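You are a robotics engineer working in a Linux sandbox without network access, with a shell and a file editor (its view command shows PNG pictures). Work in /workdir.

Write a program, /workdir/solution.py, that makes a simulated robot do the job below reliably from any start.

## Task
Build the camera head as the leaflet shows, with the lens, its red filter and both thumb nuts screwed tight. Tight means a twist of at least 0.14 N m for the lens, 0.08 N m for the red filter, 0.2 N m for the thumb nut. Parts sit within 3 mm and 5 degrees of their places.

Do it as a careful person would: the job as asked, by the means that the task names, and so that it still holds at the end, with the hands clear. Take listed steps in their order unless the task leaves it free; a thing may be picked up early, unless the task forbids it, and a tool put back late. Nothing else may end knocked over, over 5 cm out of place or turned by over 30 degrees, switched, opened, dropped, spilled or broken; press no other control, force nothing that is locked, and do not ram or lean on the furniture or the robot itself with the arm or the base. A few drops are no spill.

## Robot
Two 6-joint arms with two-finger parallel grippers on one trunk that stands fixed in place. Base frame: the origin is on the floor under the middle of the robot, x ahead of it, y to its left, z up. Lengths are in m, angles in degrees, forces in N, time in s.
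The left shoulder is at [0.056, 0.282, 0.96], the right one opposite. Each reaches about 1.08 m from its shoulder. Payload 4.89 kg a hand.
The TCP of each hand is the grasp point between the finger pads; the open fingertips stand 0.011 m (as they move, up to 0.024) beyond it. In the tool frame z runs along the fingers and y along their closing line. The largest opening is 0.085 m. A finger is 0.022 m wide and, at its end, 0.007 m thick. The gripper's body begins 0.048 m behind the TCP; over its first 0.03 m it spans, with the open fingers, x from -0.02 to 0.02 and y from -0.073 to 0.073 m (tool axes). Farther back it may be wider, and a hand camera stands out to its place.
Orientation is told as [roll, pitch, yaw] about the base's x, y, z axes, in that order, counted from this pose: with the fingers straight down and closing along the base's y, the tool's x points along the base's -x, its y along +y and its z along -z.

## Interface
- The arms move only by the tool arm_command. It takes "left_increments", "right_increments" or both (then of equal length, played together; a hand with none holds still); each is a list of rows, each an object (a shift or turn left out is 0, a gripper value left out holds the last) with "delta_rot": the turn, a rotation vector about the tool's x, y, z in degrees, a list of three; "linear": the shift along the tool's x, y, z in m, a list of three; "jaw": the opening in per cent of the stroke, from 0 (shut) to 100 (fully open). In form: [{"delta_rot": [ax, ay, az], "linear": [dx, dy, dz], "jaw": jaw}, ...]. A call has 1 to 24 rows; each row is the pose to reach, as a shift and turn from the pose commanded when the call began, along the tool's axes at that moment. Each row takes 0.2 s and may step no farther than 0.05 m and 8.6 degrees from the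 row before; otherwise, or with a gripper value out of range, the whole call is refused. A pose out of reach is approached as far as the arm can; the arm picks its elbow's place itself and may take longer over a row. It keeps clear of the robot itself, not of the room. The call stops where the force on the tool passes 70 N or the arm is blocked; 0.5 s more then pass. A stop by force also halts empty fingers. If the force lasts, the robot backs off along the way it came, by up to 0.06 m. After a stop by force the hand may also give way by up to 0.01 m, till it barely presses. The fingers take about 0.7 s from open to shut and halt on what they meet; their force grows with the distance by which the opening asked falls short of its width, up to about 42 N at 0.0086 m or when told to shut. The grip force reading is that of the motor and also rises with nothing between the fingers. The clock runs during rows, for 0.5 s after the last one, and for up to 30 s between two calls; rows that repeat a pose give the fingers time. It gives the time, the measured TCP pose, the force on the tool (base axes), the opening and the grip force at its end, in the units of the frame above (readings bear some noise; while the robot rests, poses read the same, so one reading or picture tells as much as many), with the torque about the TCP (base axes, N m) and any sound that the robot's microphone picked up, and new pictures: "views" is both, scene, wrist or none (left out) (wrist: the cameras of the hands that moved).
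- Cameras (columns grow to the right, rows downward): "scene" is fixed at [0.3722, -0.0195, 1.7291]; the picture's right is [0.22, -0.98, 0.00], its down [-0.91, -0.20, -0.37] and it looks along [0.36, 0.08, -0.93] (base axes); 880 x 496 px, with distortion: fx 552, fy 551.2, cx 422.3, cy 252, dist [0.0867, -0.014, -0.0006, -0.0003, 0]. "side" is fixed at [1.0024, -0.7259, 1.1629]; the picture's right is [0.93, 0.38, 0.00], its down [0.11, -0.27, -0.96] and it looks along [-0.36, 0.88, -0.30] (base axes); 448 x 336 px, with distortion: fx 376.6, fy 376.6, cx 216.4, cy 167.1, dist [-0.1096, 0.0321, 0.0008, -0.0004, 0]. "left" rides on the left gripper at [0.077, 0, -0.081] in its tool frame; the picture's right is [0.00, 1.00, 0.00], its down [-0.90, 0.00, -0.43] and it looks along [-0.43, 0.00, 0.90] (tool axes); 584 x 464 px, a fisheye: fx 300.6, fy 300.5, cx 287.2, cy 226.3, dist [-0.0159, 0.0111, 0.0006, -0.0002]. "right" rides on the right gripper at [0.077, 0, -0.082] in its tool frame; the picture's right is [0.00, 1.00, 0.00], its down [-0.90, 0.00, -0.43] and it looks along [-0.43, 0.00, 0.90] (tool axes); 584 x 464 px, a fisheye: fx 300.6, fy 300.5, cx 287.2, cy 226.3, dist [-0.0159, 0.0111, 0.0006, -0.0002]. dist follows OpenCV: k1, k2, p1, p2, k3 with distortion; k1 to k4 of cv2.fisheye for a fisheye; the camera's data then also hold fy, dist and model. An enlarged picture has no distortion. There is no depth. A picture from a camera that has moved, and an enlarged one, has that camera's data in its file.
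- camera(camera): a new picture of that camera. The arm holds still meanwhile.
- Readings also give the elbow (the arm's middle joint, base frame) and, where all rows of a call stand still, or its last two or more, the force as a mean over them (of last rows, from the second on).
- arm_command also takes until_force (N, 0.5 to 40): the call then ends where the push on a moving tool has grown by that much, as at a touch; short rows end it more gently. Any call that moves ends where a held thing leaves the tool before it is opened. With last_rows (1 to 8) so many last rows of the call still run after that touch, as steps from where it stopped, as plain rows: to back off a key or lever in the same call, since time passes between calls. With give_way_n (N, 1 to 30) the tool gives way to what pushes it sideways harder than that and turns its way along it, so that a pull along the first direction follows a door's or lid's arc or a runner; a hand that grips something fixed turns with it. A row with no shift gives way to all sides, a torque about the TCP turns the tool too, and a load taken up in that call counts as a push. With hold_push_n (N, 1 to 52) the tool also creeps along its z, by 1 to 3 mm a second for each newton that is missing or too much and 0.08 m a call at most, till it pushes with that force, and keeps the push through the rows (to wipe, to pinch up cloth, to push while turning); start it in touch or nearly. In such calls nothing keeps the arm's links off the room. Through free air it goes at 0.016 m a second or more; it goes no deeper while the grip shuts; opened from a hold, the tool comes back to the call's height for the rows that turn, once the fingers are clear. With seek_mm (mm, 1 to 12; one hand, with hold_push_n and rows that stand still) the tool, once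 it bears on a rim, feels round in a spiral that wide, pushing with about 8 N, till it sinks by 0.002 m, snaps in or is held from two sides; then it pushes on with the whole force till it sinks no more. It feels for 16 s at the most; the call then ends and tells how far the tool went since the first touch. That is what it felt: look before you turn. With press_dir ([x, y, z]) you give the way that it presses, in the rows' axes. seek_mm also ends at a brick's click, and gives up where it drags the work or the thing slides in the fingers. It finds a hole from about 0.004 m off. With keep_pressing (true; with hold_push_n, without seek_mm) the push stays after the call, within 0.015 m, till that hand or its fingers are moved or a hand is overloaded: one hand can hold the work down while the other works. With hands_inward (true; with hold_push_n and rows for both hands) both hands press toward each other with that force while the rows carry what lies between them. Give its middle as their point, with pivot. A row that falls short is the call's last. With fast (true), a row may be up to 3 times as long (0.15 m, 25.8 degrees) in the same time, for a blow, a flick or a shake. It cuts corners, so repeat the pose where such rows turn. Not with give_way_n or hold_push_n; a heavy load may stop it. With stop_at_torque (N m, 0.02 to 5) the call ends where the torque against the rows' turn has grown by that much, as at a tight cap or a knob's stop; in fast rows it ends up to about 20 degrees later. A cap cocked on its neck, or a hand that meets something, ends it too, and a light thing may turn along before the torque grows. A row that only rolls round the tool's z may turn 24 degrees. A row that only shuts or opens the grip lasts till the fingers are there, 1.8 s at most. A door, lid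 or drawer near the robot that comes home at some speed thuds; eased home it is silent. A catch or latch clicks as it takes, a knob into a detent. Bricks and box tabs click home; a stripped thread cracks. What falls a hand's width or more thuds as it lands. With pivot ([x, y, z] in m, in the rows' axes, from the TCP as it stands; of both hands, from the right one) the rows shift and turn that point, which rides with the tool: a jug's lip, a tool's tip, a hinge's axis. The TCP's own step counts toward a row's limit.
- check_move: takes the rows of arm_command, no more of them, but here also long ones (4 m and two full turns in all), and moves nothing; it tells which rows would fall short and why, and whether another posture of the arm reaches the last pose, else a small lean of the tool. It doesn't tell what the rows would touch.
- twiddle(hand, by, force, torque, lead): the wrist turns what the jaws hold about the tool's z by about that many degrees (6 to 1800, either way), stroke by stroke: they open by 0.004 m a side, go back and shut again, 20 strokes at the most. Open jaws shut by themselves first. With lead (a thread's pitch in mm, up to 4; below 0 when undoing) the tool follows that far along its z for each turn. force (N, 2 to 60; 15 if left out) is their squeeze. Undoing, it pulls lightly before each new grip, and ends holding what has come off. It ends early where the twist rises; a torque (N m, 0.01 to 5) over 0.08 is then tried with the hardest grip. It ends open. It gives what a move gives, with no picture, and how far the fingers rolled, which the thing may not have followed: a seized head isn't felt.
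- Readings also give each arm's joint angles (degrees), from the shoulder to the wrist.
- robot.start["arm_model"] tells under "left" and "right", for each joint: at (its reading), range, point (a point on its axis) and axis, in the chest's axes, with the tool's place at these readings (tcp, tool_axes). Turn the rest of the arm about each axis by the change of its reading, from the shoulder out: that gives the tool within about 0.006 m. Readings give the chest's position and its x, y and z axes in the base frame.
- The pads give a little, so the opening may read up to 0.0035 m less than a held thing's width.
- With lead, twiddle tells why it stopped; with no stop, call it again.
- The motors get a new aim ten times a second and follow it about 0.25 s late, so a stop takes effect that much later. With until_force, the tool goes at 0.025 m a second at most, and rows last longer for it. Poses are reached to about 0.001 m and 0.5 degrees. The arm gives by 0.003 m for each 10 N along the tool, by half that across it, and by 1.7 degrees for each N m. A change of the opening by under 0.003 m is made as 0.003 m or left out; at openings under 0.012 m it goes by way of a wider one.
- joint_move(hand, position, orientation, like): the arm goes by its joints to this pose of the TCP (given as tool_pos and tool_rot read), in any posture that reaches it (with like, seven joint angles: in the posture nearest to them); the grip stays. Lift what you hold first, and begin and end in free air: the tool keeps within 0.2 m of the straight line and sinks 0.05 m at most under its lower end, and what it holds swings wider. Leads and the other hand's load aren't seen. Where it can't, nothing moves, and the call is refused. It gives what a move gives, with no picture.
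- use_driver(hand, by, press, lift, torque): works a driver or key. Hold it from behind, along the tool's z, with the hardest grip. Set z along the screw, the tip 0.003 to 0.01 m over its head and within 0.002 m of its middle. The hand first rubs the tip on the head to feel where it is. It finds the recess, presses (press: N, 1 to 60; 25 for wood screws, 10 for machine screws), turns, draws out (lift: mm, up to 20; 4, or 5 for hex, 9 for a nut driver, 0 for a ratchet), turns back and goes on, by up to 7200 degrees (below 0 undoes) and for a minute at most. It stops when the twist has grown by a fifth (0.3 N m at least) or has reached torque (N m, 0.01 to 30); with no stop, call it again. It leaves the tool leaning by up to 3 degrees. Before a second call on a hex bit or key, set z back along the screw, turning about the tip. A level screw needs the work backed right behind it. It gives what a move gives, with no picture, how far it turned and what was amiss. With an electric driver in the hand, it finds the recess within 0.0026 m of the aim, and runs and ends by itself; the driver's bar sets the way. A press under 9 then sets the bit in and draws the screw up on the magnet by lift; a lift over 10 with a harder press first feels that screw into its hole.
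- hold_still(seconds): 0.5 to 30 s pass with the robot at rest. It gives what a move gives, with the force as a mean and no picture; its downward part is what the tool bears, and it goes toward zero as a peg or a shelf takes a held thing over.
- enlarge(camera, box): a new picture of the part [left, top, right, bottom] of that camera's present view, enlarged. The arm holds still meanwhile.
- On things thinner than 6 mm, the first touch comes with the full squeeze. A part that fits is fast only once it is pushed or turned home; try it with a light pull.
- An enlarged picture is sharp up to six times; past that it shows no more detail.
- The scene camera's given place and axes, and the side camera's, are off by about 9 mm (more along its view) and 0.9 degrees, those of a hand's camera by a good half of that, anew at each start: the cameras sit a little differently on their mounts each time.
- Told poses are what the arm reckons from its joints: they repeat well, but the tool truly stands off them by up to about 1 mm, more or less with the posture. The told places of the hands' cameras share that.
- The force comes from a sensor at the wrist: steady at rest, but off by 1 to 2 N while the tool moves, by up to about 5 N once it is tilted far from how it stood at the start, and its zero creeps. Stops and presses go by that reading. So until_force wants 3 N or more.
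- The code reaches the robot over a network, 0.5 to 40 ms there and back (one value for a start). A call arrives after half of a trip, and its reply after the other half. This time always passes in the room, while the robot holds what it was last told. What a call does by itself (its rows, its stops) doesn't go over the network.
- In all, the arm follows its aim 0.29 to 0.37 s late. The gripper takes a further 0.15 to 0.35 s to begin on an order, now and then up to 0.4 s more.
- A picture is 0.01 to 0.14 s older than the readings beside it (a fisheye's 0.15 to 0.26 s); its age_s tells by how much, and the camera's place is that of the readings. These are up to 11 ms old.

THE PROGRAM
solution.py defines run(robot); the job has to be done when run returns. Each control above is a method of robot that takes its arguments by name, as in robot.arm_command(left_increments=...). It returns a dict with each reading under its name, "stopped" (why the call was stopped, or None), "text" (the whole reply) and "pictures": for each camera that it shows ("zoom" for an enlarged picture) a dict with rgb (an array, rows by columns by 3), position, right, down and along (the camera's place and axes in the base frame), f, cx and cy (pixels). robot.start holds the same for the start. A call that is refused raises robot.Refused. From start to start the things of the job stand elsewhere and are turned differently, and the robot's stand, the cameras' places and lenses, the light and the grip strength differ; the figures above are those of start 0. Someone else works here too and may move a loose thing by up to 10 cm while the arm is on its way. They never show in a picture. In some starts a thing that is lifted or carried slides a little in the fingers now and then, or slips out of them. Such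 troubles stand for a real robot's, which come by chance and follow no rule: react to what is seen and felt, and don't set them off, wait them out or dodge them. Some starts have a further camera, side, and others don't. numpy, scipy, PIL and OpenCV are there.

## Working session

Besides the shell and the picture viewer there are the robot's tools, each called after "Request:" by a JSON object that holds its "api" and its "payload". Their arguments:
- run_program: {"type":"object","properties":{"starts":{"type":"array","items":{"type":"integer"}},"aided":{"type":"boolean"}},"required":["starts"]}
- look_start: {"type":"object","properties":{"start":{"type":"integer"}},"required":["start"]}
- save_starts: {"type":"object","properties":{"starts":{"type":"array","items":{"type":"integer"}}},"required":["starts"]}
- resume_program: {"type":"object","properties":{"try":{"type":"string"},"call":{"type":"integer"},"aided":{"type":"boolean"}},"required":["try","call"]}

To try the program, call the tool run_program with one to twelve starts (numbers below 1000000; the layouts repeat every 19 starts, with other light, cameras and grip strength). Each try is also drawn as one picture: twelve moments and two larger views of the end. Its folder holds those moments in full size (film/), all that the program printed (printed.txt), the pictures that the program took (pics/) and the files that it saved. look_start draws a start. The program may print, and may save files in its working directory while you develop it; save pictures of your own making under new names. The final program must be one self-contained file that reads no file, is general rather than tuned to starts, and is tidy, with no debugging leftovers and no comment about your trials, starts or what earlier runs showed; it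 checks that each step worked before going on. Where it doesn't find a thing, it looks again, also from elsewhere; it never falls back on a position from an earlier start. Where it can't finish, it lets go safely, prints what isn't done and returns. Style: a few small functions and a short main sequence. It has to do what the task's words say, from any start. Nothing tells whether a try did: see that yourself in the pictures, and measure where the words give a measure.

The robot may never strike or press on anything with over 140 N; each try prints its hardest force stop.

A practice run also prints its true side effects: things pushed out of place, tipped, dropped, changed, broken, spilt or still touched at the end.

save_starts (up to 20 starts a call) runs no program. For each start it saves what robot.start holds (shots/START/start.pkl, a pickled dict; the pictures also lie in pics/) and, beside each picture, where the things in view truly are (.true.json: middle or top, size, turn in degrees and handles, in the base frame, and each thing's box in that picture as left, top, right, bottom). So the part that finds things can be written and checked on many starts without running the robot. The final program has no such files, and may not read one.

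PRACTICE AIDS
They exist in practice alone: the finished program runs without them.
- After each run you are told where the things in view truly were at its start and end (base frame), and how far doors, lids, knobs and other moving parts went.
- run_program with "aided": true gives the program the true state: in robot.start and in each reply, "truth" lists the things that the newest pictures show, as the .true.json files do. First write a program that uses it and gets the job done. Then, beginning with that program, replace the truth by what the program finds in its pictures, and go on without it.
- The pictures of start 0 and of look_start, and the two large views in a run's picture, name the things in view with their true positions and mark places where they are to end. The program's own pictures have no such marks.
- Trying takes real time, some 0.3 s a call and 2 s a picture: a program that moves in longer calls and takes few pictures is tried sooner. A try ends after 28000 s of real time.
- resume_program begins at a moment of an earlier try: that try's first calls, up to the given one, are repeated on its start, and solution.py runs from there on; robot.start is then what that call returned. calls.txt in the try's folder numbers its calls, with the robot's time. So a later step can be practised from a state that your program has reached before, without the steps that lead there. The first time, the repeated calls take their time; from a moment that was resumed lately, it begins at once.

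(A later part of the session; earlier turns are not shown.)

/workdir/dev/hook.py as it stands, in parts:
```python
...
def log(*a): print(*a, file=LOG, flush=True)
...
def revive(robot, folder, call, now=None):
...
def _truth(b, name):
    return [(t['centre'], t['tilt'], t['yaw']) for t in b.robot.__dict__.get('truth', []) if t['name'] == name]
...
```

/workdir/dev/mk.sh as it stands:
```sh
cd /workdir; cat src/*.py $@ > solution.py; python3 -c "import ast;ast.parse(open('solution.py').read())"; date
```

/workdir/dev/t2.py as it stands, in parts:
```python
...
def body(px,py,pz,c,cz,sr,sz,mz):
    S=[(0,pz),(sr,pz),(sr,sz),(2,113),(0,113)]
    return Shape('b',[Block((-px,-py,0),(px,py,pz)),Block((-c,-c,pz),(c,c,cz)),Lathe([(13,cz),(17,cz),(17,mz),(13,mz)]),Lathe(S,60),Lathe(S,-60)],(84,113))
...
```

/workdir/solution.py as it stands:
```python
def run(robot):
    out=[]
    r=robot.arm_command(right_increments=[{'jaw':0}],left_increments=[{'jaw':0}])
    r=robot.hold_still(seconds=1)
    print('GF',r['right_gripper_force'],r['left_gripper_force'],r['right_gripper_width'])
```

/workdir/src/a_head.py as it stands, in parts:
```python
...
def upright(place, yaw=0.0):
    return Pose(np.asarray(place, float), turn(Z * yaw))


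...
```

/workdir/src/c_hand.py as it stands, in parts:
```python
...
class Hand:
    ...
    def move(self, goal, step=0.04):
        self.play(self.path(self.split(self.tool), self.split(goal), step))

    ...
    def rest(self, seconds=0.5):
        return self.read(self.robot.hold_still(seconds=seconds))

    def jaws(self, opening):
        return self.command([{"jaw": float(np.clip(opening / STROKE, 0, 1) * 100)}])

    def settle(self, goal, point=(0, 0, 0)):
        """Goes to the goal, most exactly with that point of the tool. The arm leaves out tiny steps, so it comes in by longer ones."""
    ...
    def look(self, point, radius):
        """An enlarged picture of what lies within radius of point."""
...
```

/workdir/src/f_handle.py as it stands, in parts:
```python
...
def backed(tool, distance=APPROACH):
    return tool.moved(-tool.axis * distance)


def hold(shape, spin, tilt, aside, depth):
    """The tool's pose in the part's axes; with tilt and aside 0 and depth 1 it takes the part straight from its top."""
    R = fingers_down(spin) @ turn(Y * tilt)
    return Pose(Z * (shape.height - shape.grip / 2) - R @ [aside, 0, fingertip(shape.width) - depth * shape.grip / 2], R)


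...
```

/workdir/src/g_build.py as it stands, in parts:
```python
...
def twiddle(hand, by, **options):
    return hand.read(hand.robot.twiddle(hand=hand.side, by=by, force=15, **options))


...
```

Request:
{"api": "run_program", "payload": {"starts": [0,7,12,1,2,3,4,5], "aided": true}}

```text
start 0: the program ran to its end; ended at 3 s after 2 calls; force stops 0; side effects: none; picture: runs/017_start0/film.png
truly, at the start (base frame, m): camera body middle [0.742, 0.094, 0.806], turned -43.0 degrees; ring light middle [0.946, 0.047, 0.759], turned 4.0 degrees; spacer middle [0.648, 0.243, 0.793], turned -43.0 degrees; spacer middle [0.597, 0.29, 0.793], turned -43.0 degrees; lens middle [0.651, -0.047, 0.768], turned -87.0 degrees; red filter middle [0.495, 0.082, 0.756], turned -88.0 degrees; thumb nut middle [0.602, 0.016, 0.757], turned 64.0 degrees; thumb nut middle [0.858, -0.059, 0.757], turned -167.0 degrees; camera kit board middle [0.712, 0.061, 0.754], turned -43.0 degrees
truly, at the end (base frame, m): camera body middle [0.742, 0.094, 0.806], turned -43.0 degrees; ring light middle [0.946, 0.047, 0.759], turned 4.0 degrees; spacer middle [0.648, 0.243, 0.793], turned -43.0 degrees; spacer middle [0.597, 0.29, 0.793], turned -43.0 degrees; lens middle [0.651, -0.047, 0.768], turned -87.0 degrees; red filter middle [0.495, 0.082, 0.756], turned -88.0 degrees; thumb nut middle [0.602, 0.016, 0.757], turned 64.0 degrees; thumb nut middle [0.858, -0.059, 0.757], turned -167.0 degrees; camera kit board middle [0.712, 0.061, 0.754], turned -43.0 degrees
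GF 22.5 33.8 0.0

start 7: the program ran to its end; ended at 3 s after 2 calls; force stops 0; side effects: none; picture: runs/017_start7/film.png
truly, at the start (base frame, m): camera body middle [0.721, -0.023, 0.806], turned -48.0 degrees; ring light middle [0.89, -0.136, 0.759], turned 77.0 degrees; spacer middle [0.642, 0.134, 0.793], turned -48.0 degrees; spacer middle [0.595, 0.186, 0.793], turned -48.0 degrees; lens middle [0.505, -0.001, 0.768], turned -158.0 degrees; red filter middle [0.76, 0.087, 0.756], turned 8.0 degrees; thumb nut middle [0.611, -0.191, 0.757], turned -119.0 degrees; thumb nut middle [0.738, -0.218, 0.757], turned 177.0 degrees; camera kit board middle [0.687, -0.053, 0.754], turned -48.0 degrees
truly, at the end (base frame, m): camera body middle [0.721, -0.023, 0.806], turned -48.0 degrees; ring light middle [0.89, -0.136, 0.759], turned 77.0 degrees; spacer middle [0.642, 0.134, 0.793], turned -48.0 degrees; spacer middle [0.595, 0.186, 0.793], turned -48.0 degrees; lens middle [0.505, -0.001, 0.768], turned -158.0 degrees; red filter middle [0.76, 0.087, 0.756], turned 8.0 degrees; thumb nut middle [0.611, -0.191, 0.757], turned -119.0 degrees; thumb nut middle [0.738, -0.218, 0.757], turned 177.0 degrees; camera kit board middle [0.687, -0.053, 0.754], turned -48.0 degrees
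GF 21.6 20.1 0.0

start 12: the program ran to its end; ended at 3 s after 2 calls; force stops 0; side effects: none; picture: runs/017_start12/film.png
truly, at the start (base frame, m): camera body middle [0.71, -0.02, 0.806], turned -45.0 degrees; ring light middle [0.817, -0.326, 0.759], turned -131.0 degrees; spacer middle [0.62, 0.132, 0.793], turned -45.0 degrees; spacer middle [0.57, 0.181, 0.793], turned -45.0 degrees; lens middle [0.522, -0.005, 0.768], turned -16.0 degrees; red filter middle [0.596, -0.154, 0.756], turned -38.0 degrees; thumb nut middle [0.76, -0.168, 0.757], turned 90.0 degrees; thumb nut middle [0.724, -0.21, 0.757], turned -9.0 degrees; leaflet middle [0.851, 0.242, 0.873], turned -43.0 degrees; camera kit board middle [0.679, -0.052, 0.754], turned -45.0 degrees
truly, at the end (base frame, m): camera body middle [0.71, -0.02, 0.806], turned -45.0 degrees; ring light middle [0.817, -0.326, 0.759], turned -131.0 degrees; spacer middle [0.62, 0.132, 0.793], turned -45.0 degrees; spacer middle [0.57, 0.181, 0.793], turned -45.0 degrees; lens middle [0.522, -0.005, 0.768], turned -16.0 degrees; red filter middle [0.596, -0.154, 0.756], turned -38.0 degrees; thumb nut middle [0.76, -0.168, 0.757], turned 90.0 degrees; thumb nut middle [0.724, -0.21, 0.757], turned -9.0 degrees; leaflet middle [0.851, 0.242, 0.873], turned -43.0 degrees; camera kit board middle [0.679, -0.052, 0.754], turned -45.0 degrees
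GF 13.4 18.2 0.0

start 1: the program ran to its end; ended at 3 s after 2 calls; force stops 0; side effects: none; picture: runs/017_start1/film.png
truly, at the start (base frame, m): camera body middle [0.481, -0.034, 0.806], turned -91.0 degrees; ring light middle [0.609, -0.024, 0.757], turned -91.0 degrees; spacer middle [0.529, 0.136, 0.793], turned -91.0 degrees; spacer middle [0.53, 0.206, 0.793], turned -91.0 degrees; lens middle [0.431, 0.153, 0.768], turned 147.0 degrees; red filter middle [0.363, 0.18, 0.756], turned -5.0 degrees; thumb nut middle [0.518, -0.151, 0.757], turned -143.0 degrees; thumb nut middle [0.363, -0.351, 0.752], turned 161.0 degrees; leaflet middle [0.793, -0.018, 0.873], turned -96.0 degrees; camera kit board middle [0.436, -0.033, 0.754], turned -91.0 degrees
truly, at the end (base frame, m): camera body middle [0.481, -0.034, 0.806], turned -91.0 degrees; ring light middle [0.609, -0.024, 0.757], turned -91.0 degrees; spacer middle [0.529, 0.136, 0.793], turned -91.0 degrees; spacer middle [0.53, 0.206, 0.793], turned -91.0 degrees; lens middle [0.431, 0.153, 0.768], turned 147.0 degrees; red filter middle [0.363, 0.18, 0.756], turned -5.0 degrees; thumb nut middle [0.518, -0.151, 0.757], turned -143.0 degrees; thumb nut middle [0.363, -0.351, 0.752], turned 161.0 degrees; leaflet middle [0.793, -0.018, 0.873], turned -96.0 degrees; camera kit board middle [0.436, -0.033, 0.754], turned -91.0 degrees
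GF 26.6 17.8 0.0

start 2: the program ran to its end; ended at 3 s after 2 calls; force stops 0; side effects: none; picture: runs/017_start2/film.png
truly, at the start (base frame, m): camera body middle [0.801, -0.051, 0.806], turned -43.0 degrees; ring light middle [0.775, -0.235, 0.759], turned 139.0 degrees; spacer middle [0.708, 0.098, 0.793], turned -43.0 degrees; spacer middle [0.657, 0.146, 0.793], turned -43.0 degrees; lens middle [0.655, 0.073, 0.768], turned 157.0 degrees; red filter middle [0.583, -0.06, 0.756], turned 149.0 degrees; thumb nut middle [0.883, 0.0, 0.757], turned -168.0 degrees; thumb nut middle [1.043, -0.186, 0.757], turned 94.0 degrees; camera kit board middle [0.77, -0.084, 0.754], turned -43.0 degrees; leaflet middle [0.987, 0.183, 0.873], turned -58.0 degrees
truly, at the end (base frame, m): camera body middle [0.801, -0.051, 0.806], turned -43.0 degrees; ring light middle [0.775, -0.235, 0.759], turned 139.0 degrees; spacer middle [0.708, 0.098, 0.793], turned -43.0 degrees; spacer middle [0.657, 0.146, 0.793], turned -43.0 degrees; lens middle [0.655, 0.073, 0.768], turned 157.0 degrees; red filter middle [0.583, -0.06, 0.756], turned 149.0 degrees; thumb nut middle [0.883, 0.0, 0.757], turned -168.0 degrees; thumb nut middle [1.043, -0.186, 0.757], turned 94.0 degrees; camera kit board middle [0.77, -0.084, 0.754], turned -43.0 degrees; leaflet middle [0.987, 0.183, 0.873], turned -58.0 degrees
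GF 33.8 22.6 0.0

start 3: the program ran to its end; ended at 4 s after 2 calls; force stops 0; side effects: none; picture: runs/017_start3/film.png
truly, at the start (base frame, m): camera body middle [0.741, -0.115, 0.806], turned -45.0 degrees; ring light middle [0.629, -0.249, 0.759], turned 95.0 degrees; spacer middle [0.652, 0.036, 0.793], turned -45.0 degrees; spacer middle [0.602, 0.085, 0.793], turned -45.0 degrees; lens middle [0.834, -0.194, 0.768], turned 134.0 degrees; red filter middle [0.739, 0.058, 0.753], turned -147.0 degrees; thumb nut middle [0.968, -0.287, 0.757], turned -137.0 degrees; thumb nut middle [0.798, -0.31, 0.757], turned 105.0 degrees; camera kit board middle [0.71, -0.147, 0.754], turned -45.0 degrees
truly, at the end (base frame, m): camera body middle [0.741, -0.115, 0.806], turned -45.0 degrees; ring light middle [0.629, -0.249, 0.759], turned 95.0 degrees; spacer middle [0.652, 0.036, 0.793], turned -45.0 degrees; spacer middle [0.602, 0.085, 0.793], turned -45.0 degrees; lens middle [0.834, -0.194, 0.768], turned 134.0 degrees; red filter middle [0.739, 0.058, 0.753], turned -147.0 degrees; thumb nut middle [0.968, -0.287, 0.757], turned -137.0 degrees; thumb nut middle [0.798, -0.31, 0.757], turned 105.0 degrees; camera kit board middle [0.71, -0.147, 0.754], turned -45.0 degrees
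GF 20.1 19.3 0.0

start 4: the program ran to its end; ended at 3 s after 2 calls; force stops 0; side effects: none; picture: runs/017_start4/film.png
truly, at the start (base frame, m): camera body middle [0.723, 0.024, 0.806], turned -45.0 degrees; ring light middle [0.88, 0.052, 0.756], turned 158.0 degrees; spacer middle [0.634, 0.176, 0.793], turned -45.0 degrees; spacer middle [0.584, 0.225, 0.793], turned -45.0 degrees; lens middle [0.634, -0.153, 0.768], turned -128.0 degrees; red filter middle [0.726, 0.174, 0.756], turned 83.0 degrees; thumb nut middle [0.832, -0.303, 0.757], turned 88.0 degrees; thumb nut middle [0.715, -0.244, 0.757], turned -130.0 degrees; camera kit board middle [0.691, -0.008, 0.754], turned -45.0 degrees; leaflet middle [0.964, 0.237, 0.873], turned -43.0 degrees
truly, at the end (base frame, m): camera body middle [0.723, 0.024, 0.806], turned -45.0 degrees; ring light middle [0.88, 0.052, 0.756], turned 158.0 degrees; spacer middle [0.634, 0.176, 0.793], turned -45.0 degrees; spacer middle [0.584, 0.225, 0.793], turned -45.0 degrees; lens middle [0.634, -0.153, 0.768], turned -128.0 degrees; red filter middle [0.726, 0.174, 0.756], turned 83.0 degrees; thumb nut middle [0.832, -0.303, 0.757], turned 88.0 degrees; thumb nut middle [0.715, -0.244, 0.757], turned -130.0 degrees; camera kit board middle [0.691, -0.008, 0.754], turned -45.0 degrees; leaflet middle [0.964, 0.237, 0.873], turned -43.0 degrees
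GF 16.2 24.2 0.0

start 5: the program ran to its end; ended at 3 s after 2 calls; force stops 0; side effects: none; picture: runs/017_start5/film.png
truly, at the start (base frame, m): camera body middle [0.751, -0.032, 0.806], turned -53.0 degrees; ring light middle [0.915, -0.143, 0.759], turned -127.0 degrees; spacer middle [0.684, 0.131, 0.793], turned -53.0 degrees; spacer middle [0.642, 0.187, 0.793], turned -53.0 degrees; lens middle [0.73, 0.093, 0.768], turned -138.0 degrees; red filter middle [0.647, 0.11, 0.756], turned -133.0 degrees; thumb nut middle [0.651, 0.047, 0.757], turned 129.0 degrees; thumb nut middle [0.753, -0.174, 0.757], turned 18.0 degrees; camera kit board middle [0.715, -0.059, 0.754], turned -53.0 degrees; leaflet middle [0.94, 0.191, 0.873], turned -39.0 degrees
truly, at the end (base frame, m): camera body middle [0.751, -0.032, 0.806], turned -53.0 degrees; ring light middle [0.915, -0.143, 0.759], turned -127.0 degrees; spacer middle [0.684, 0.131, 0.793], turned -53.0 degrees; spacer middle [0.642, 0.187, 0.793], turned -53.0 degrees; lens middle [0.73, 0.093, 0.768], turned -138.0 degrees; red filter middle [0.647, 0.11, 0.756], turned -133.0 degrees; thumb nut middle [0.651, 0.047, 0.757], turned 129.0 degrees; thumb nut middle [0.753, -0.174, 0.757], turned 18.0 degrees; camera kit board middle [0.715, -0.059, 0.754], turned -53.0 degrees; leaflet middle [0.94, 0.191, 0.873], turned -39.0 degrees
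GF 24.7 22.7 0.0
```

```bash
cd /workdir && cat > dev/exp10.py <<'E'
def run(robot):
    b,done=revive(robot,'015_start7',283,286); hand=b.hand; seat=SEATS[done]
    def tr():
        hand.look(b.body(seat.place+Z*.01),0.03); log('truth',[t for t in _truth(b,'thumb nut') if t[0][2]>.8],_truth(b,'camera body'))
    tr()
    for q in (0.22,0.26,0.3):
        r=twiddle(hand,90,torque=q,lead=1.0); tr()
    for w in (0.023,0.020,0.017,0.014,0.01,0):
        hand.jaws(w); hand.rest()
    hand.jaws(0.04); hand.move(backed(hand.tool)); hand.jaws(0.085)
    b.parts=[p for p in b.parts if not p.held]
    t=b.body@upright(SEATS[4].place)@hold(RING,180,0,0,0.9)
    hand.move(backed(t,.05)); hand.settle(backed(t,0.02)); hand.move(t); hand.jaws(0); hand.rest(); hand.jaws(0.085); hand.move(backed(t,.05))
    hand.jaws(0); hand.rest(); hand.rest(2)
E
bash dev/mk.sh dev/hook.py dev/exp10.py
```

```text
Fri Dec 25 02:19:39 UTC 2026
```

Request:
{"api": "resume_program", "payload": {"try": "015_start7", "call": 286, "aided": true}}

```text
start 7: the program ran to its end; ended at 898 s after 39 calls; force stops 0; side effects: none; picture: runs/018_start7/film.png
truly, at the start (base frame, m): camera body middle [0.721, -0.023, 0.806], turned -48.0 degrees; ring light middle [0.89, -0.136, 0.759], turned 77.0 degrees; spacer middle [0.642, 0.134, 0.793], turned -48.0 degrees; spacer middle [0.595, 0.186, 0.793], turned -48.0 degrees; lens middle [0.505, -0.001, 0.768], turned -158.0 degrees; red filter middle [0.76, 0.087, 0.756], turned 8.0 degrees; thumb nut middle [0.611, -0.191, 0.757], turned -119.0 degrees; thumb nut middle [0.738, -0.218, 0.757], turned 177.0 degrees; camera kit board middle [0.687, -0.053, 0.754], turned -48.0 degrees
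truly, at the end (base frame, m): camera body middle [0.72, -0.024, 0.806], turned -49.0 degrees; ring light middle [0.72, -0.024, 0.845], turned -49.0 degrees; spacer middle [0.759, -0.07, 0.805], turned -36.0 degrees; spacer middle [0.68, 0.021, 0.805], turned -47.0 degrees; lens middle [0.72, -0.024, 0.826], turned -134.0 degrees; red filter middle [0.72, -0.024, 0.851], turned 35.0 degrees; thumb nut middle [0.611, -0.191, 0.757], turned -119.0 degrees; thumb nut middle [0.759, -0.069, 0.861], turned -175.0 degrees; camera kit board middle [0.687, -0.053, 0.754], turned -48.0 degrees; leaflet middle [0.963, 0.189, 0.873], turned -50.0 degrees
```

```bash
cd /workdir; cut -c1-350 runs/018_start7/log.txt | grep -v "travel<\| view \|agree stud\|<pick<\|== p\|settle"
```

```text
#287 t814.9 rest<revive<run {'seconds': 0.5} p[759.9 -69.1 884.7] r[0.4, 0.3, 37.5] F[0.8, 0.3, 0.4] M[-0.04, 0.11, -0.03] w37.6 g0  
truth [([0.759, -0.069, 0.861], 0, -158.0)] [([0.72, -0.024, 0.806], 0, -49.0)]
#289 t828.4 twiddle<run {'by': 90, 'force': 15, 'torque': 0.22, 'lead': 1.0} p[759.9 -69.2 884.7] r[0.3, 0.3, 24.3] F[0.6, 0.2, -0.3] M[-0.03, 0.05, -0.02] w37.6 g0 the twist at the wrist rose to the torque asked for {'fingers rolled': 0.0, 'strokes': 2}
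truth [([0.759, -0.069, 0.861], 0, -171.0)] [([0.72, -0.024, 0.806], 0, -49.0)]
#291 t841.6 twiddle<run {'by': 90, 'force': 15, 'torque': 0.26, 'lead': 1.0} p[759.9 -69.3 884.7] r[0.2, 0.3, 18.2] F[0.5, 0.8, 0.2] M[-0.11, 0.05, -0.01] w36.5 g0 the twist at the wrist rose to the torque asked for {'fingers rolled': 0.0, 'strokes': 2}
truth [([0.759, -0.069, 0.861], 0, -174.0)] [([0.72, -0.024, 0.806], 0, -49.0)]
#293 t851.0 twiddle<run {'by': 90, 'force': 15, 'torque': 0.3, 'lead': 1.0} p[759.5 -69.2 884.3] r[0.0, 0.3, -71.6] F[0.4, 0.7, 0.4] M[-0.1, 0.03, -0.04] w37.6 g0  {'fingers rolled': 90.0, 'strokes': 2}
truth [([0.759, -0.069, 0.861], 0, -175.0)] [([0.72, -0.024, 0.806], 0, -49.0)]
#295 t852.3 jaws<run  p[759.5 -69.2 884.4] r[0.0, 0.3, -71.6] F[0.4, 1.3, 0.4] M[-0.19, 0.0, -0.04] w24.3 g17  
#296 t853.3 rest<run {'seconds': 0.5} p[759.5 -69.2 884.4] r[0.0, 0.3, -71.6] F[-0.1, 0.8, 0.8] M[-0.13, -0.03, 0.0] w24.3 g17  
#297 t854.2 jaws<run  p[759.5 -69.2 884.4] r[0.0, 0.3, -71.6] F[0.3, 0.9, 0.2] M[-0.13, -0.01, 0.0] w24.3 g17  
#298 t855.2 rest<run {'seconds': 0.5} p[759.5 -69.2 884.4] r[0.0, 0.3, -71.5] F[0.0, 1.0, 0.5] M[-0.14, -0.01, 0.02] w24.3 g17  
#299 t856.1 jaws<run  p[759.5 -69.2 884.4] r[0.0, 0.3, -71.5] F[0.3, 0.8, 0.1] M[-0.12, 0.0, 0.02] w24.3 g17  
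#300 t857.1 rest<run {'seconds': 0.5} p[759.5 -69.2 884.4] r[0.0, 0.3, -71.5] F[-0.1, 0.8, 0.6] M[-0.13, 0.0, 0.02] w24.3 g18  
#301 t858.7 jaws<run  p[759.5 -69.2 884.4] r[0.0, 0.3, -71.8] F[1.2, 1.0, 0.2] M[-0.11, 0.09, 0.06] w24.3 g27  
#302 t859.7 rest<run {'seconds': 0.5} p[759.5 -69.2 884.4] r[0.0, 0.3, -71.9] F[0.0, 0.7, 0.1] M[-0.09, -0.03, 0.06] w24.3 g26  
#303 t860.6 jaws<run  p[759.5 -69.2 884.4] r[0.0, 0.3, -71.9] F[0.2, 0.9, 0.7] M[-0.13, 0.01, 0.05] w24.3 g26  
#304 t861.6 rest<run {'seconds': 0.5} p[759.5 -69.2 884.4] r[0.0, 0.3, -71.9] F[0.5, 1.0, 0.0] M[-0.15, 0.03, 0.03] w24.3 g27  
#305 t862.5 jaws<run  p[759.5 -69.2 884.4] r[0.0, 0.3, -71.9] F[-0.1, 0.7, 0.3] M[-0.11, -0.04, 0.03] w24.3 g27  
#306 t863.5 rest<run {'seconds': 0.5} p[759.5 -69.2 884.4] r[0.0, 0.3, -71.9] F[0.5, 1.4, 0.2] M[-0.19, -0.03, 0.03] w24.3 g26  
#307 t864.8 jaws<run  p[759.5 -69.2 884.4] r[0.0, 0.3, -71.9] F[0.2, 1.4, 0.2] M[-0.2, 0.0, -0.04] w40.5 g0  
#308 t866.6 move<run  p[759.8 -69.1 929.6] r[0.0, 0.3, -71.9] F[0.7, 0.8, -0.1] M[-0.09, 0.08, -0.04] w40.5 g0  
#309 t868.1 jaws<run  p[759.8 -69.1 929.5] r[0.0, 0.3, -71.9] F[1.0, 0.9, -0.2] M[-0.1, 0.13, -0.03] w85.1 g0  
#310 t873.6 move<run  p[728.2 -32.6 908.2] r[0.2, 0.0, 90.0] F[0.8, 0.9, 0.7] M[-0.11, 0.1, -0.03] w85.1 g0  
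#311 t875.9 move<run  p[719.7 -23.4 903. ] r[0.3, 0.0, 131.3] F[0.5, 0.9, 0.7] M[-0.11, 0.07, -0.04] w85.1 g0  
#318 t887.1 move<run  p[719.5 -23.6 852.7] r[-0.2, 0.3, 131.4] F[1.0, 1.0, 0.4] M[-0.13, 0.13, -0.02] w85.1 g0  
#319 t889.1 jaws<run  p[719.4 -23.8 852.9] r[0.0, -0.1, 131.4] F[0.5, 1.3, 0.8] M[-0.23, 0.07, -0.01] w78.1 g27  
#320 t890.1 rest<run {'seconds': 0.5} p[719.4 -23.8 852.9] r[0.0, -0.1, 131.4] F[0.7, 1.2, 0.9] M[-0.22, 0.1, -0.01] w78.1 g26  
#321 t891.2 jaws<run  p[719.4 -23.8 852.9] r[0.0, -0.1, 131.4] F[0.9, 0.9, 0.4] M[-0.11, 0.12, -0.01] w85.1 g0  
#322 t893.1 move<run  p[719.5 -23.7 903.1] r[0.0, -0.1, 131.4] F[0.5, 1.2, 0.3] M[-0.18, 0.06, -0.04] w85.1 g0  
#323 t894.8 jaws<run  p[719.5 -23.7 903.1] r[0.0, -0.1, 131.4] F[0.8, 0.6, -0.1] M[-0.09, 0.11, -0.04] w0.0 g19  
#324 t895.8 rest<run {'seconds': 0.5} p[719.5 -23.7 903.1] r[0.0, -0.1, 131.4] F[0.6, 0.7, 0.3] M[-0.1, 0.07, -0.03] w0.0 g19  
#325 t898.3 rest<run {'seconds': 2} p[719.5 -23.7 903.1] r[0.0, -0.1, 131.4] F[0.3, 0.8, 0.3] M[-0.11, 0.04, -0.04] w0.0 g20  
```

```bash
cd /workdir; ls; ls src dev; wc -l src/*.py; cat dev/mk.sh
```

```text
dev
pics
runs
shots
solution.py
src
start0
dev:
base.py
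cal.pkl
cal0.py
cal1.py
dims.py
ed.py
exp1.py
exp10.py
exp2.py
exp3.py
exp4.py
exp5.py
exp6.py
exp7.py
exp8.py
exp9.py
exp_common.py
exp_common2.py
hook.py
m0.png
m1.png
m2.png
mk.sh
mont.py
off.py
t1.py
t10.py
t11.py
t2.py
t3.py
t4.py
t5.py
t6.py
t7.py
t8.py
t9.py
truth.pkl
v.png
v2.png
vis0.py

src:
a_head.py
b_shapes.py
b_vision.py
c_hand.py
d_bench.py
e_find.py
f_handle.py
g_build.py
   96 src/a_head.py
  126 src/b_shapes.py
  158 src/b_vision.py
  141 src/c_hand.py
  107 src/d_bench.py
  196 src/e_find.py
  158 src/f_handle.py
   95 src/g_build.py
 1077 total
cd /workdir; cat src/*.py $@ > solution.py; python3 -c "import ast;ast.parse(open('solution.py').read())"; date
```

```bash
cd /workdir; cat src/a_head.py src/b_shapes.py
```

```text
"""Builds the camera head: lens, red filter, two spacers, ring light, two thumb nuts."""
from collections import namedtuple
from copy import copy
from functools import cache
from itertools import product

import cv2
import numpy as np
from scipy.optimize import least_squares
from scipy.spatial.transform import Rotation

MM = 0.001
X, Y, Z = np.eye(3)
FINGERS_DOWN = np.diag([-1.0, 1.0, -1.0])


class Failed(Exception):
    """A step did not work."""


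# ---------------------------------------------------------------- geometry

def unit(v):
    return v / (np.linalg.norm(v, axis=-1, keepdims=True) + 1e-12)


def norm(v):
    return np.linalg.norm(v, axis=-1)


def cross(a, b):
    return np.array([a[1] * b[2] - a[2] * b[1], a[2] * b[0] - a[0] * b[2], a[0] * b[1] - a[1] * b[0]])


def turn(vector):
    """Rotation matrix of a rotation vector in degrees."""
    return cv2.Rodrigues(np.radians(np.asarray(vector, float)))[0]


def turn_of(matrix):
    return Rotation.from_matrix(matrix).as_rotvec(degrees=True)


def angle(a, b):
    return np.degrees(np.arctan2(norm(cross(a, b)), a @ b))


def swing(a, b):
    """The shortest rotation vector that takes direction a to b."""
    axis = cross(a, b)
    return unit(axis if norm(axis) > 1e-9 else cross(a, [0.6, 0.8, 0.1])) * angle(a, b)


def heading(v):
    return np.degrees(np.arctan2(v[1], v[0]))


def level(degrees):
    return turn(Z * degrees) @ X


def wrap(degrees):
    return (degrees + 180) % 360 - 180


class Pose(namedtuple("Pose", "p R")):
    """A rigid placing: origin p and axes R."""

    def __matmul__(self, other):
        return Pose(self.p + self.R @ other.p, self.R @ other.R)

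    def __call__(self, points):
        return np.asarray(points) @ self.R.T + self.p

    def inverse(self):
        return Pose(-self.R.T @ self.p, self.R.T)

    def moved(self, shift):
        return Pose(self.p + shift, self.R)

    def nudged(self, step):
        """Shifted (mm) and turned (degrees) along its own axes."""
        return self @ Pose(step[:3] * MM, turn(step[3:]))

    @property
    def axis(self):
        return self.R[:, 2]


def upright(place, yaw=0.0):
    return Pose(np.asarray(place, float), turn(Z * yaw))


def fingers_down(yaw):
    return turn(Z * yaw) @ FINGERS_DOWN


# ---------------------------------------------------------------- shapes

class Lathe:
    """A solid of revolution; its profile lists (radius, height) in mm."""
    CELL = 0.1 * MM

    def __init__(self, profile, x=0, y=0):
        self.profile, self.origin = np.array(profile) * MM, np.array([x, y, 0]) * MM
        self.radius, (self.foot, self.top) = self.profile[:, 0].max(), np.sort(self.profile[:, 1])[[0, -1]]
        cells = np.round((self.profile - [0, self.foot]) / self.CELL + [0, 2]).astype(np.int32)
        section = cv2.fillPoly(np.zeros(cells.max(0)[::-1] + 3, np.uint8), [cells], 1)
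        self.section = cv2.erode(section, np.ones((3, 3), np.uint8)) > 0

    def contains(self, points):
        x, y, z = np.moveaxis(points - self.origin, -1, 0)
        row = np.clip((z - self.foot) / self.CELL + 2.5, 0, self.section.shape[0] - 1)
        column = np.minimum(np.hypot(x, y) / self.CELL + 0.5, self.section.shape[1] - 1)
        return self.section[row.astype(int), column.astype(int)]

    def distance(self, points):
        x, y, z = np.moveaxis(points - self.origin, -1, 0)
        return outside(np.stack([np.hypot(x, y) - self.radius, np.maximum(self.foot - z, z - self.top)], -1))

    def edges(self, eye, gap):
        """Points and directions of its circles and of its flanks as seen from eye."""
        for radius, z in self.profile[self.profile[:, 0] > 0]:
            a = np.linspace(0, 2 * np.pi, int(2 * np.pi * radius / gap) + 12, endpoint=False)
            yield self.origin + np.c_[radius * np.cos(a), radius * np.sin(a), z + 0 * a], np.c_[-np.sin(a), np.cos(a), 0 * a]
        eye = eye - self.origin
        for (radius, low), (upper_radius, high) in zip(self.profile, self.profile[1:]):
            if radius == upper_radius and high - low > gap and 0 < radius < norm(eye[:2]):
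                for side in (1, -1):
                    rim = self.origin + radius * level(heading(eye) + side * np.degrees(np.arccos(radius / norm(eye[:2]))))
                    yield line(rim + Z * low, rim + Z * high, gap)


class Block:
    """A box between two corners, given in mm."""

    def __init__(self, low, high):
        self.origin, self.half = np.add(high, low) * MM / 2, np.subtract(high, low) * MM / 2

    def contains(self, points):
        return (abs(points - self.origin) < self.half - 0.1 * MM).all(-1)

    def distance(self, points):
        return outside(abs(points - self.origin) - self.half)

    def edges(self, eye, gap):
        for along, signs in product(range(3), product((1, -1), repeat=2)):
            yield line(*(self.origin + self.half * np.insert(signs, along, end) for end in (-1, 1)), gap)


def outside(excess):
    return norm(np.maximum(excess, 0)) + np.minimum(excess.max(-1), 0)


def line(start, end, gap):
    count = int(norm(end - start) / gap) + 1
    return start + np.outer((np.arange(count) + 0.5) / count, end - start), np.tile(unit(end - start), (count, 1))


class Shape:
    def __init__(self, name, solids, size, grip=0):
        """size is its width and height, grip the length below its top that the pads may take (mm)."""
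        self.name, self.solids = name, solids
        self.width, self.height, self.grip = size[0] * MM, size[1] * MM, grip * MM
        self.middle = Z * self.height / 2
        self.freedoms = [X, Y] if len(solids) == 1 else [X, Y, Z]
        self.hull = np.vstack([points for solid in solids for points, _ in solid.edges(Z, self.width / 20)])
        self.reach = norm(self.hull - self.middle).max()

    def about(self, middle, R):
        """Its pose with that middle and those axes."""
        return Pose(middle - R @ self.middle, R)

    def joined(self, other, place):
        """This shape with the other one set on it at place."""
        added = [copy(solid) for solid in other.solids]
        for solid in added:
            solid.origin = solid.origin + place
        return Shape(self.name, self.solids + added, (self.width / MM, self.height / MM))

    def distance(self, points):
        return np.min([solid.distance(points) for solid in self.solids], 0)

    def outline(self, eye, gap):
        """The points and directions of the edges that show from eye."""
        points, directions = map(np.vstack, zip(*(edge for solid in self.solids for edge in solid.edges(eye, gap))))
        rays = points[:, None] + unit(eye - points)[:, None] * np.geomspace(0.3 * MM, 2 * self.reach, 28)[:, None]
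        hidden = np.any([solid.contains(rays).any(1) for solid in self.solids], 0)
        return points[~hidden], directions[~hidden]


BOARD_TOP, BOARD_THICKNESS = 0.75, 10 * MM
STUD_OFFSET, STUD_TOP, PLATE_TOP, MOUNT_TOP = 60 * MM, 113 * MM, 12 * MM, 57.7 * MM
STUDS = [Lathe([(0, 12), (3, 12), (3, 111.5), (2, 113), (0, 113)], x) for x in (60, -60)]
BOARD = Shape("board", [Block((-310, -160, -10), (310, 160, 0))], (320, 0))
PEGS = Shape("pegs", [Lathe([(0, 0), (3, 0), (3, 18), (0, 18)], x, 90) for x in (-170, -240)], (6, 18))
SURROUNDINGS = Shape("table and walls", [Block((-2000, -2000, -200), (2000, 2000, -10)), Block((-2000, 450, 0), (2000, 900, 2000)),
                                         Block((-2000, -100, 0), (-720, 450, 2000)), Block((650, -2000, 0), (2000, 450, 300))], (4000, 0))
LEAFLET = Shape("leaflet", [Block((-210, 0, 0), (210, 0.5, 303))], (303, 303))
EASEL = Shape("leaflet and stand", [Block((-212, -2, 0), (212, 170, 308))], (303, 303))
BODY = Shape("camera body", [Block((-77.4, -41.7, 4), (77.4, 41.7, 11.4)), Block((-21.7, -21.7, 12), (21.7, 21.7, 48.3)),
                             Lathe([(13, 48), (17, 48), (17, 57.4), (13, 57.4)])] + STUDS, (84, 113))
STUD_TIP = Shape("stud tip", [Lathe([(0, -9), (3, -9), (3, -1.5), (2, 0), (0, 0)])], (6, 0))
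MOUNT_RIM = Shape("mount rim", [Lathe([(17, -0.3), (13.05, -0.3)])], (34, 0))
MARKS = [(STUD_TIP, np.array([STUD_OFFSET, 0, STUD_TOP])), (STUD_TIP, np.array([-STUD_OFFSET, 0, STUD_TOP])), (MOUNT_RIM, Z * MOUNT_TOP)]
LENS = Shape("lens", [Lathe([(0, 0), (11.5, 0), (12.5, 0.9), (12.5, 4.5), (16, 4.5), (17.5, 6), (17.5, 44.1), (17.1, 44.5),
                             (15.2, 44.5), (15.2, 40.5), (0, 40.5)])], (35, 44.5), 18)
FILTER = Shape("red filter", [Lathe([(0, 0), (15, 0), (15, 3.5), (18, 3.5), (18, 11.5), (17.5, 12), (14.4, 12),
                                     (14.4, 10.6), (0, 10.6)])], (36, 12), 7.5)
SPACER = Shape("spacer", [Lathe([(3.5, 0), (7, 0), (7, 85.7), (3.5, 85.7)])], (14, 86), 26)
RING = Shape("ring light", [Lathe([(21.9, 0), (38.8, 0), (38.8, 17.2), (37.5, 17.7), (21.9, 17.7)]),
                            Block((38, -10.8, 12), (72, 10.8, 18)), Block((-72, -10.8, 12), (-38, 10.8, 18)),
                            Lathe([(3.6, 18)], 60), Lathe([(3.6, 18)], -60)], (78, 18), 15)
NUT = Shape("thumb nut", [Lathe([(3.3, 0), (7.5, 0), (7.5, 4), (12.5, 4.3), (12.5, 14.5), (12, 15), (3.9, 15),
                                 (3.3, 14.4)])], (25, 15), 11)


# Where a part's foot ends on the body and at what height it first meets its seat (m); pitch (mm) and least twist (N m) of its thread.
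Seat = namedtuple("Seat", "shape place entry pitch twist", defaults=(0, 0))
SEATS = [Seat(LENS, Z * 53.9 * MM, MOUNT_TOP, 0.8, 0.14), Seat(FILTER, Z * 94.8 * MM, 98.3 * MM, 0.75, 0.08),
         *(Seat(SPACER, stud.origin + Z * PLATE_TOP, STUD_TOP) for stud in STUDS), Seat(RING, Z * 86 * MM, 101 * MM),
         *(Seat(NUT, stud.origin + Z * 104 * MM, STUD_TOP, 1.0, 0.2) for stud in STUDS)]
```

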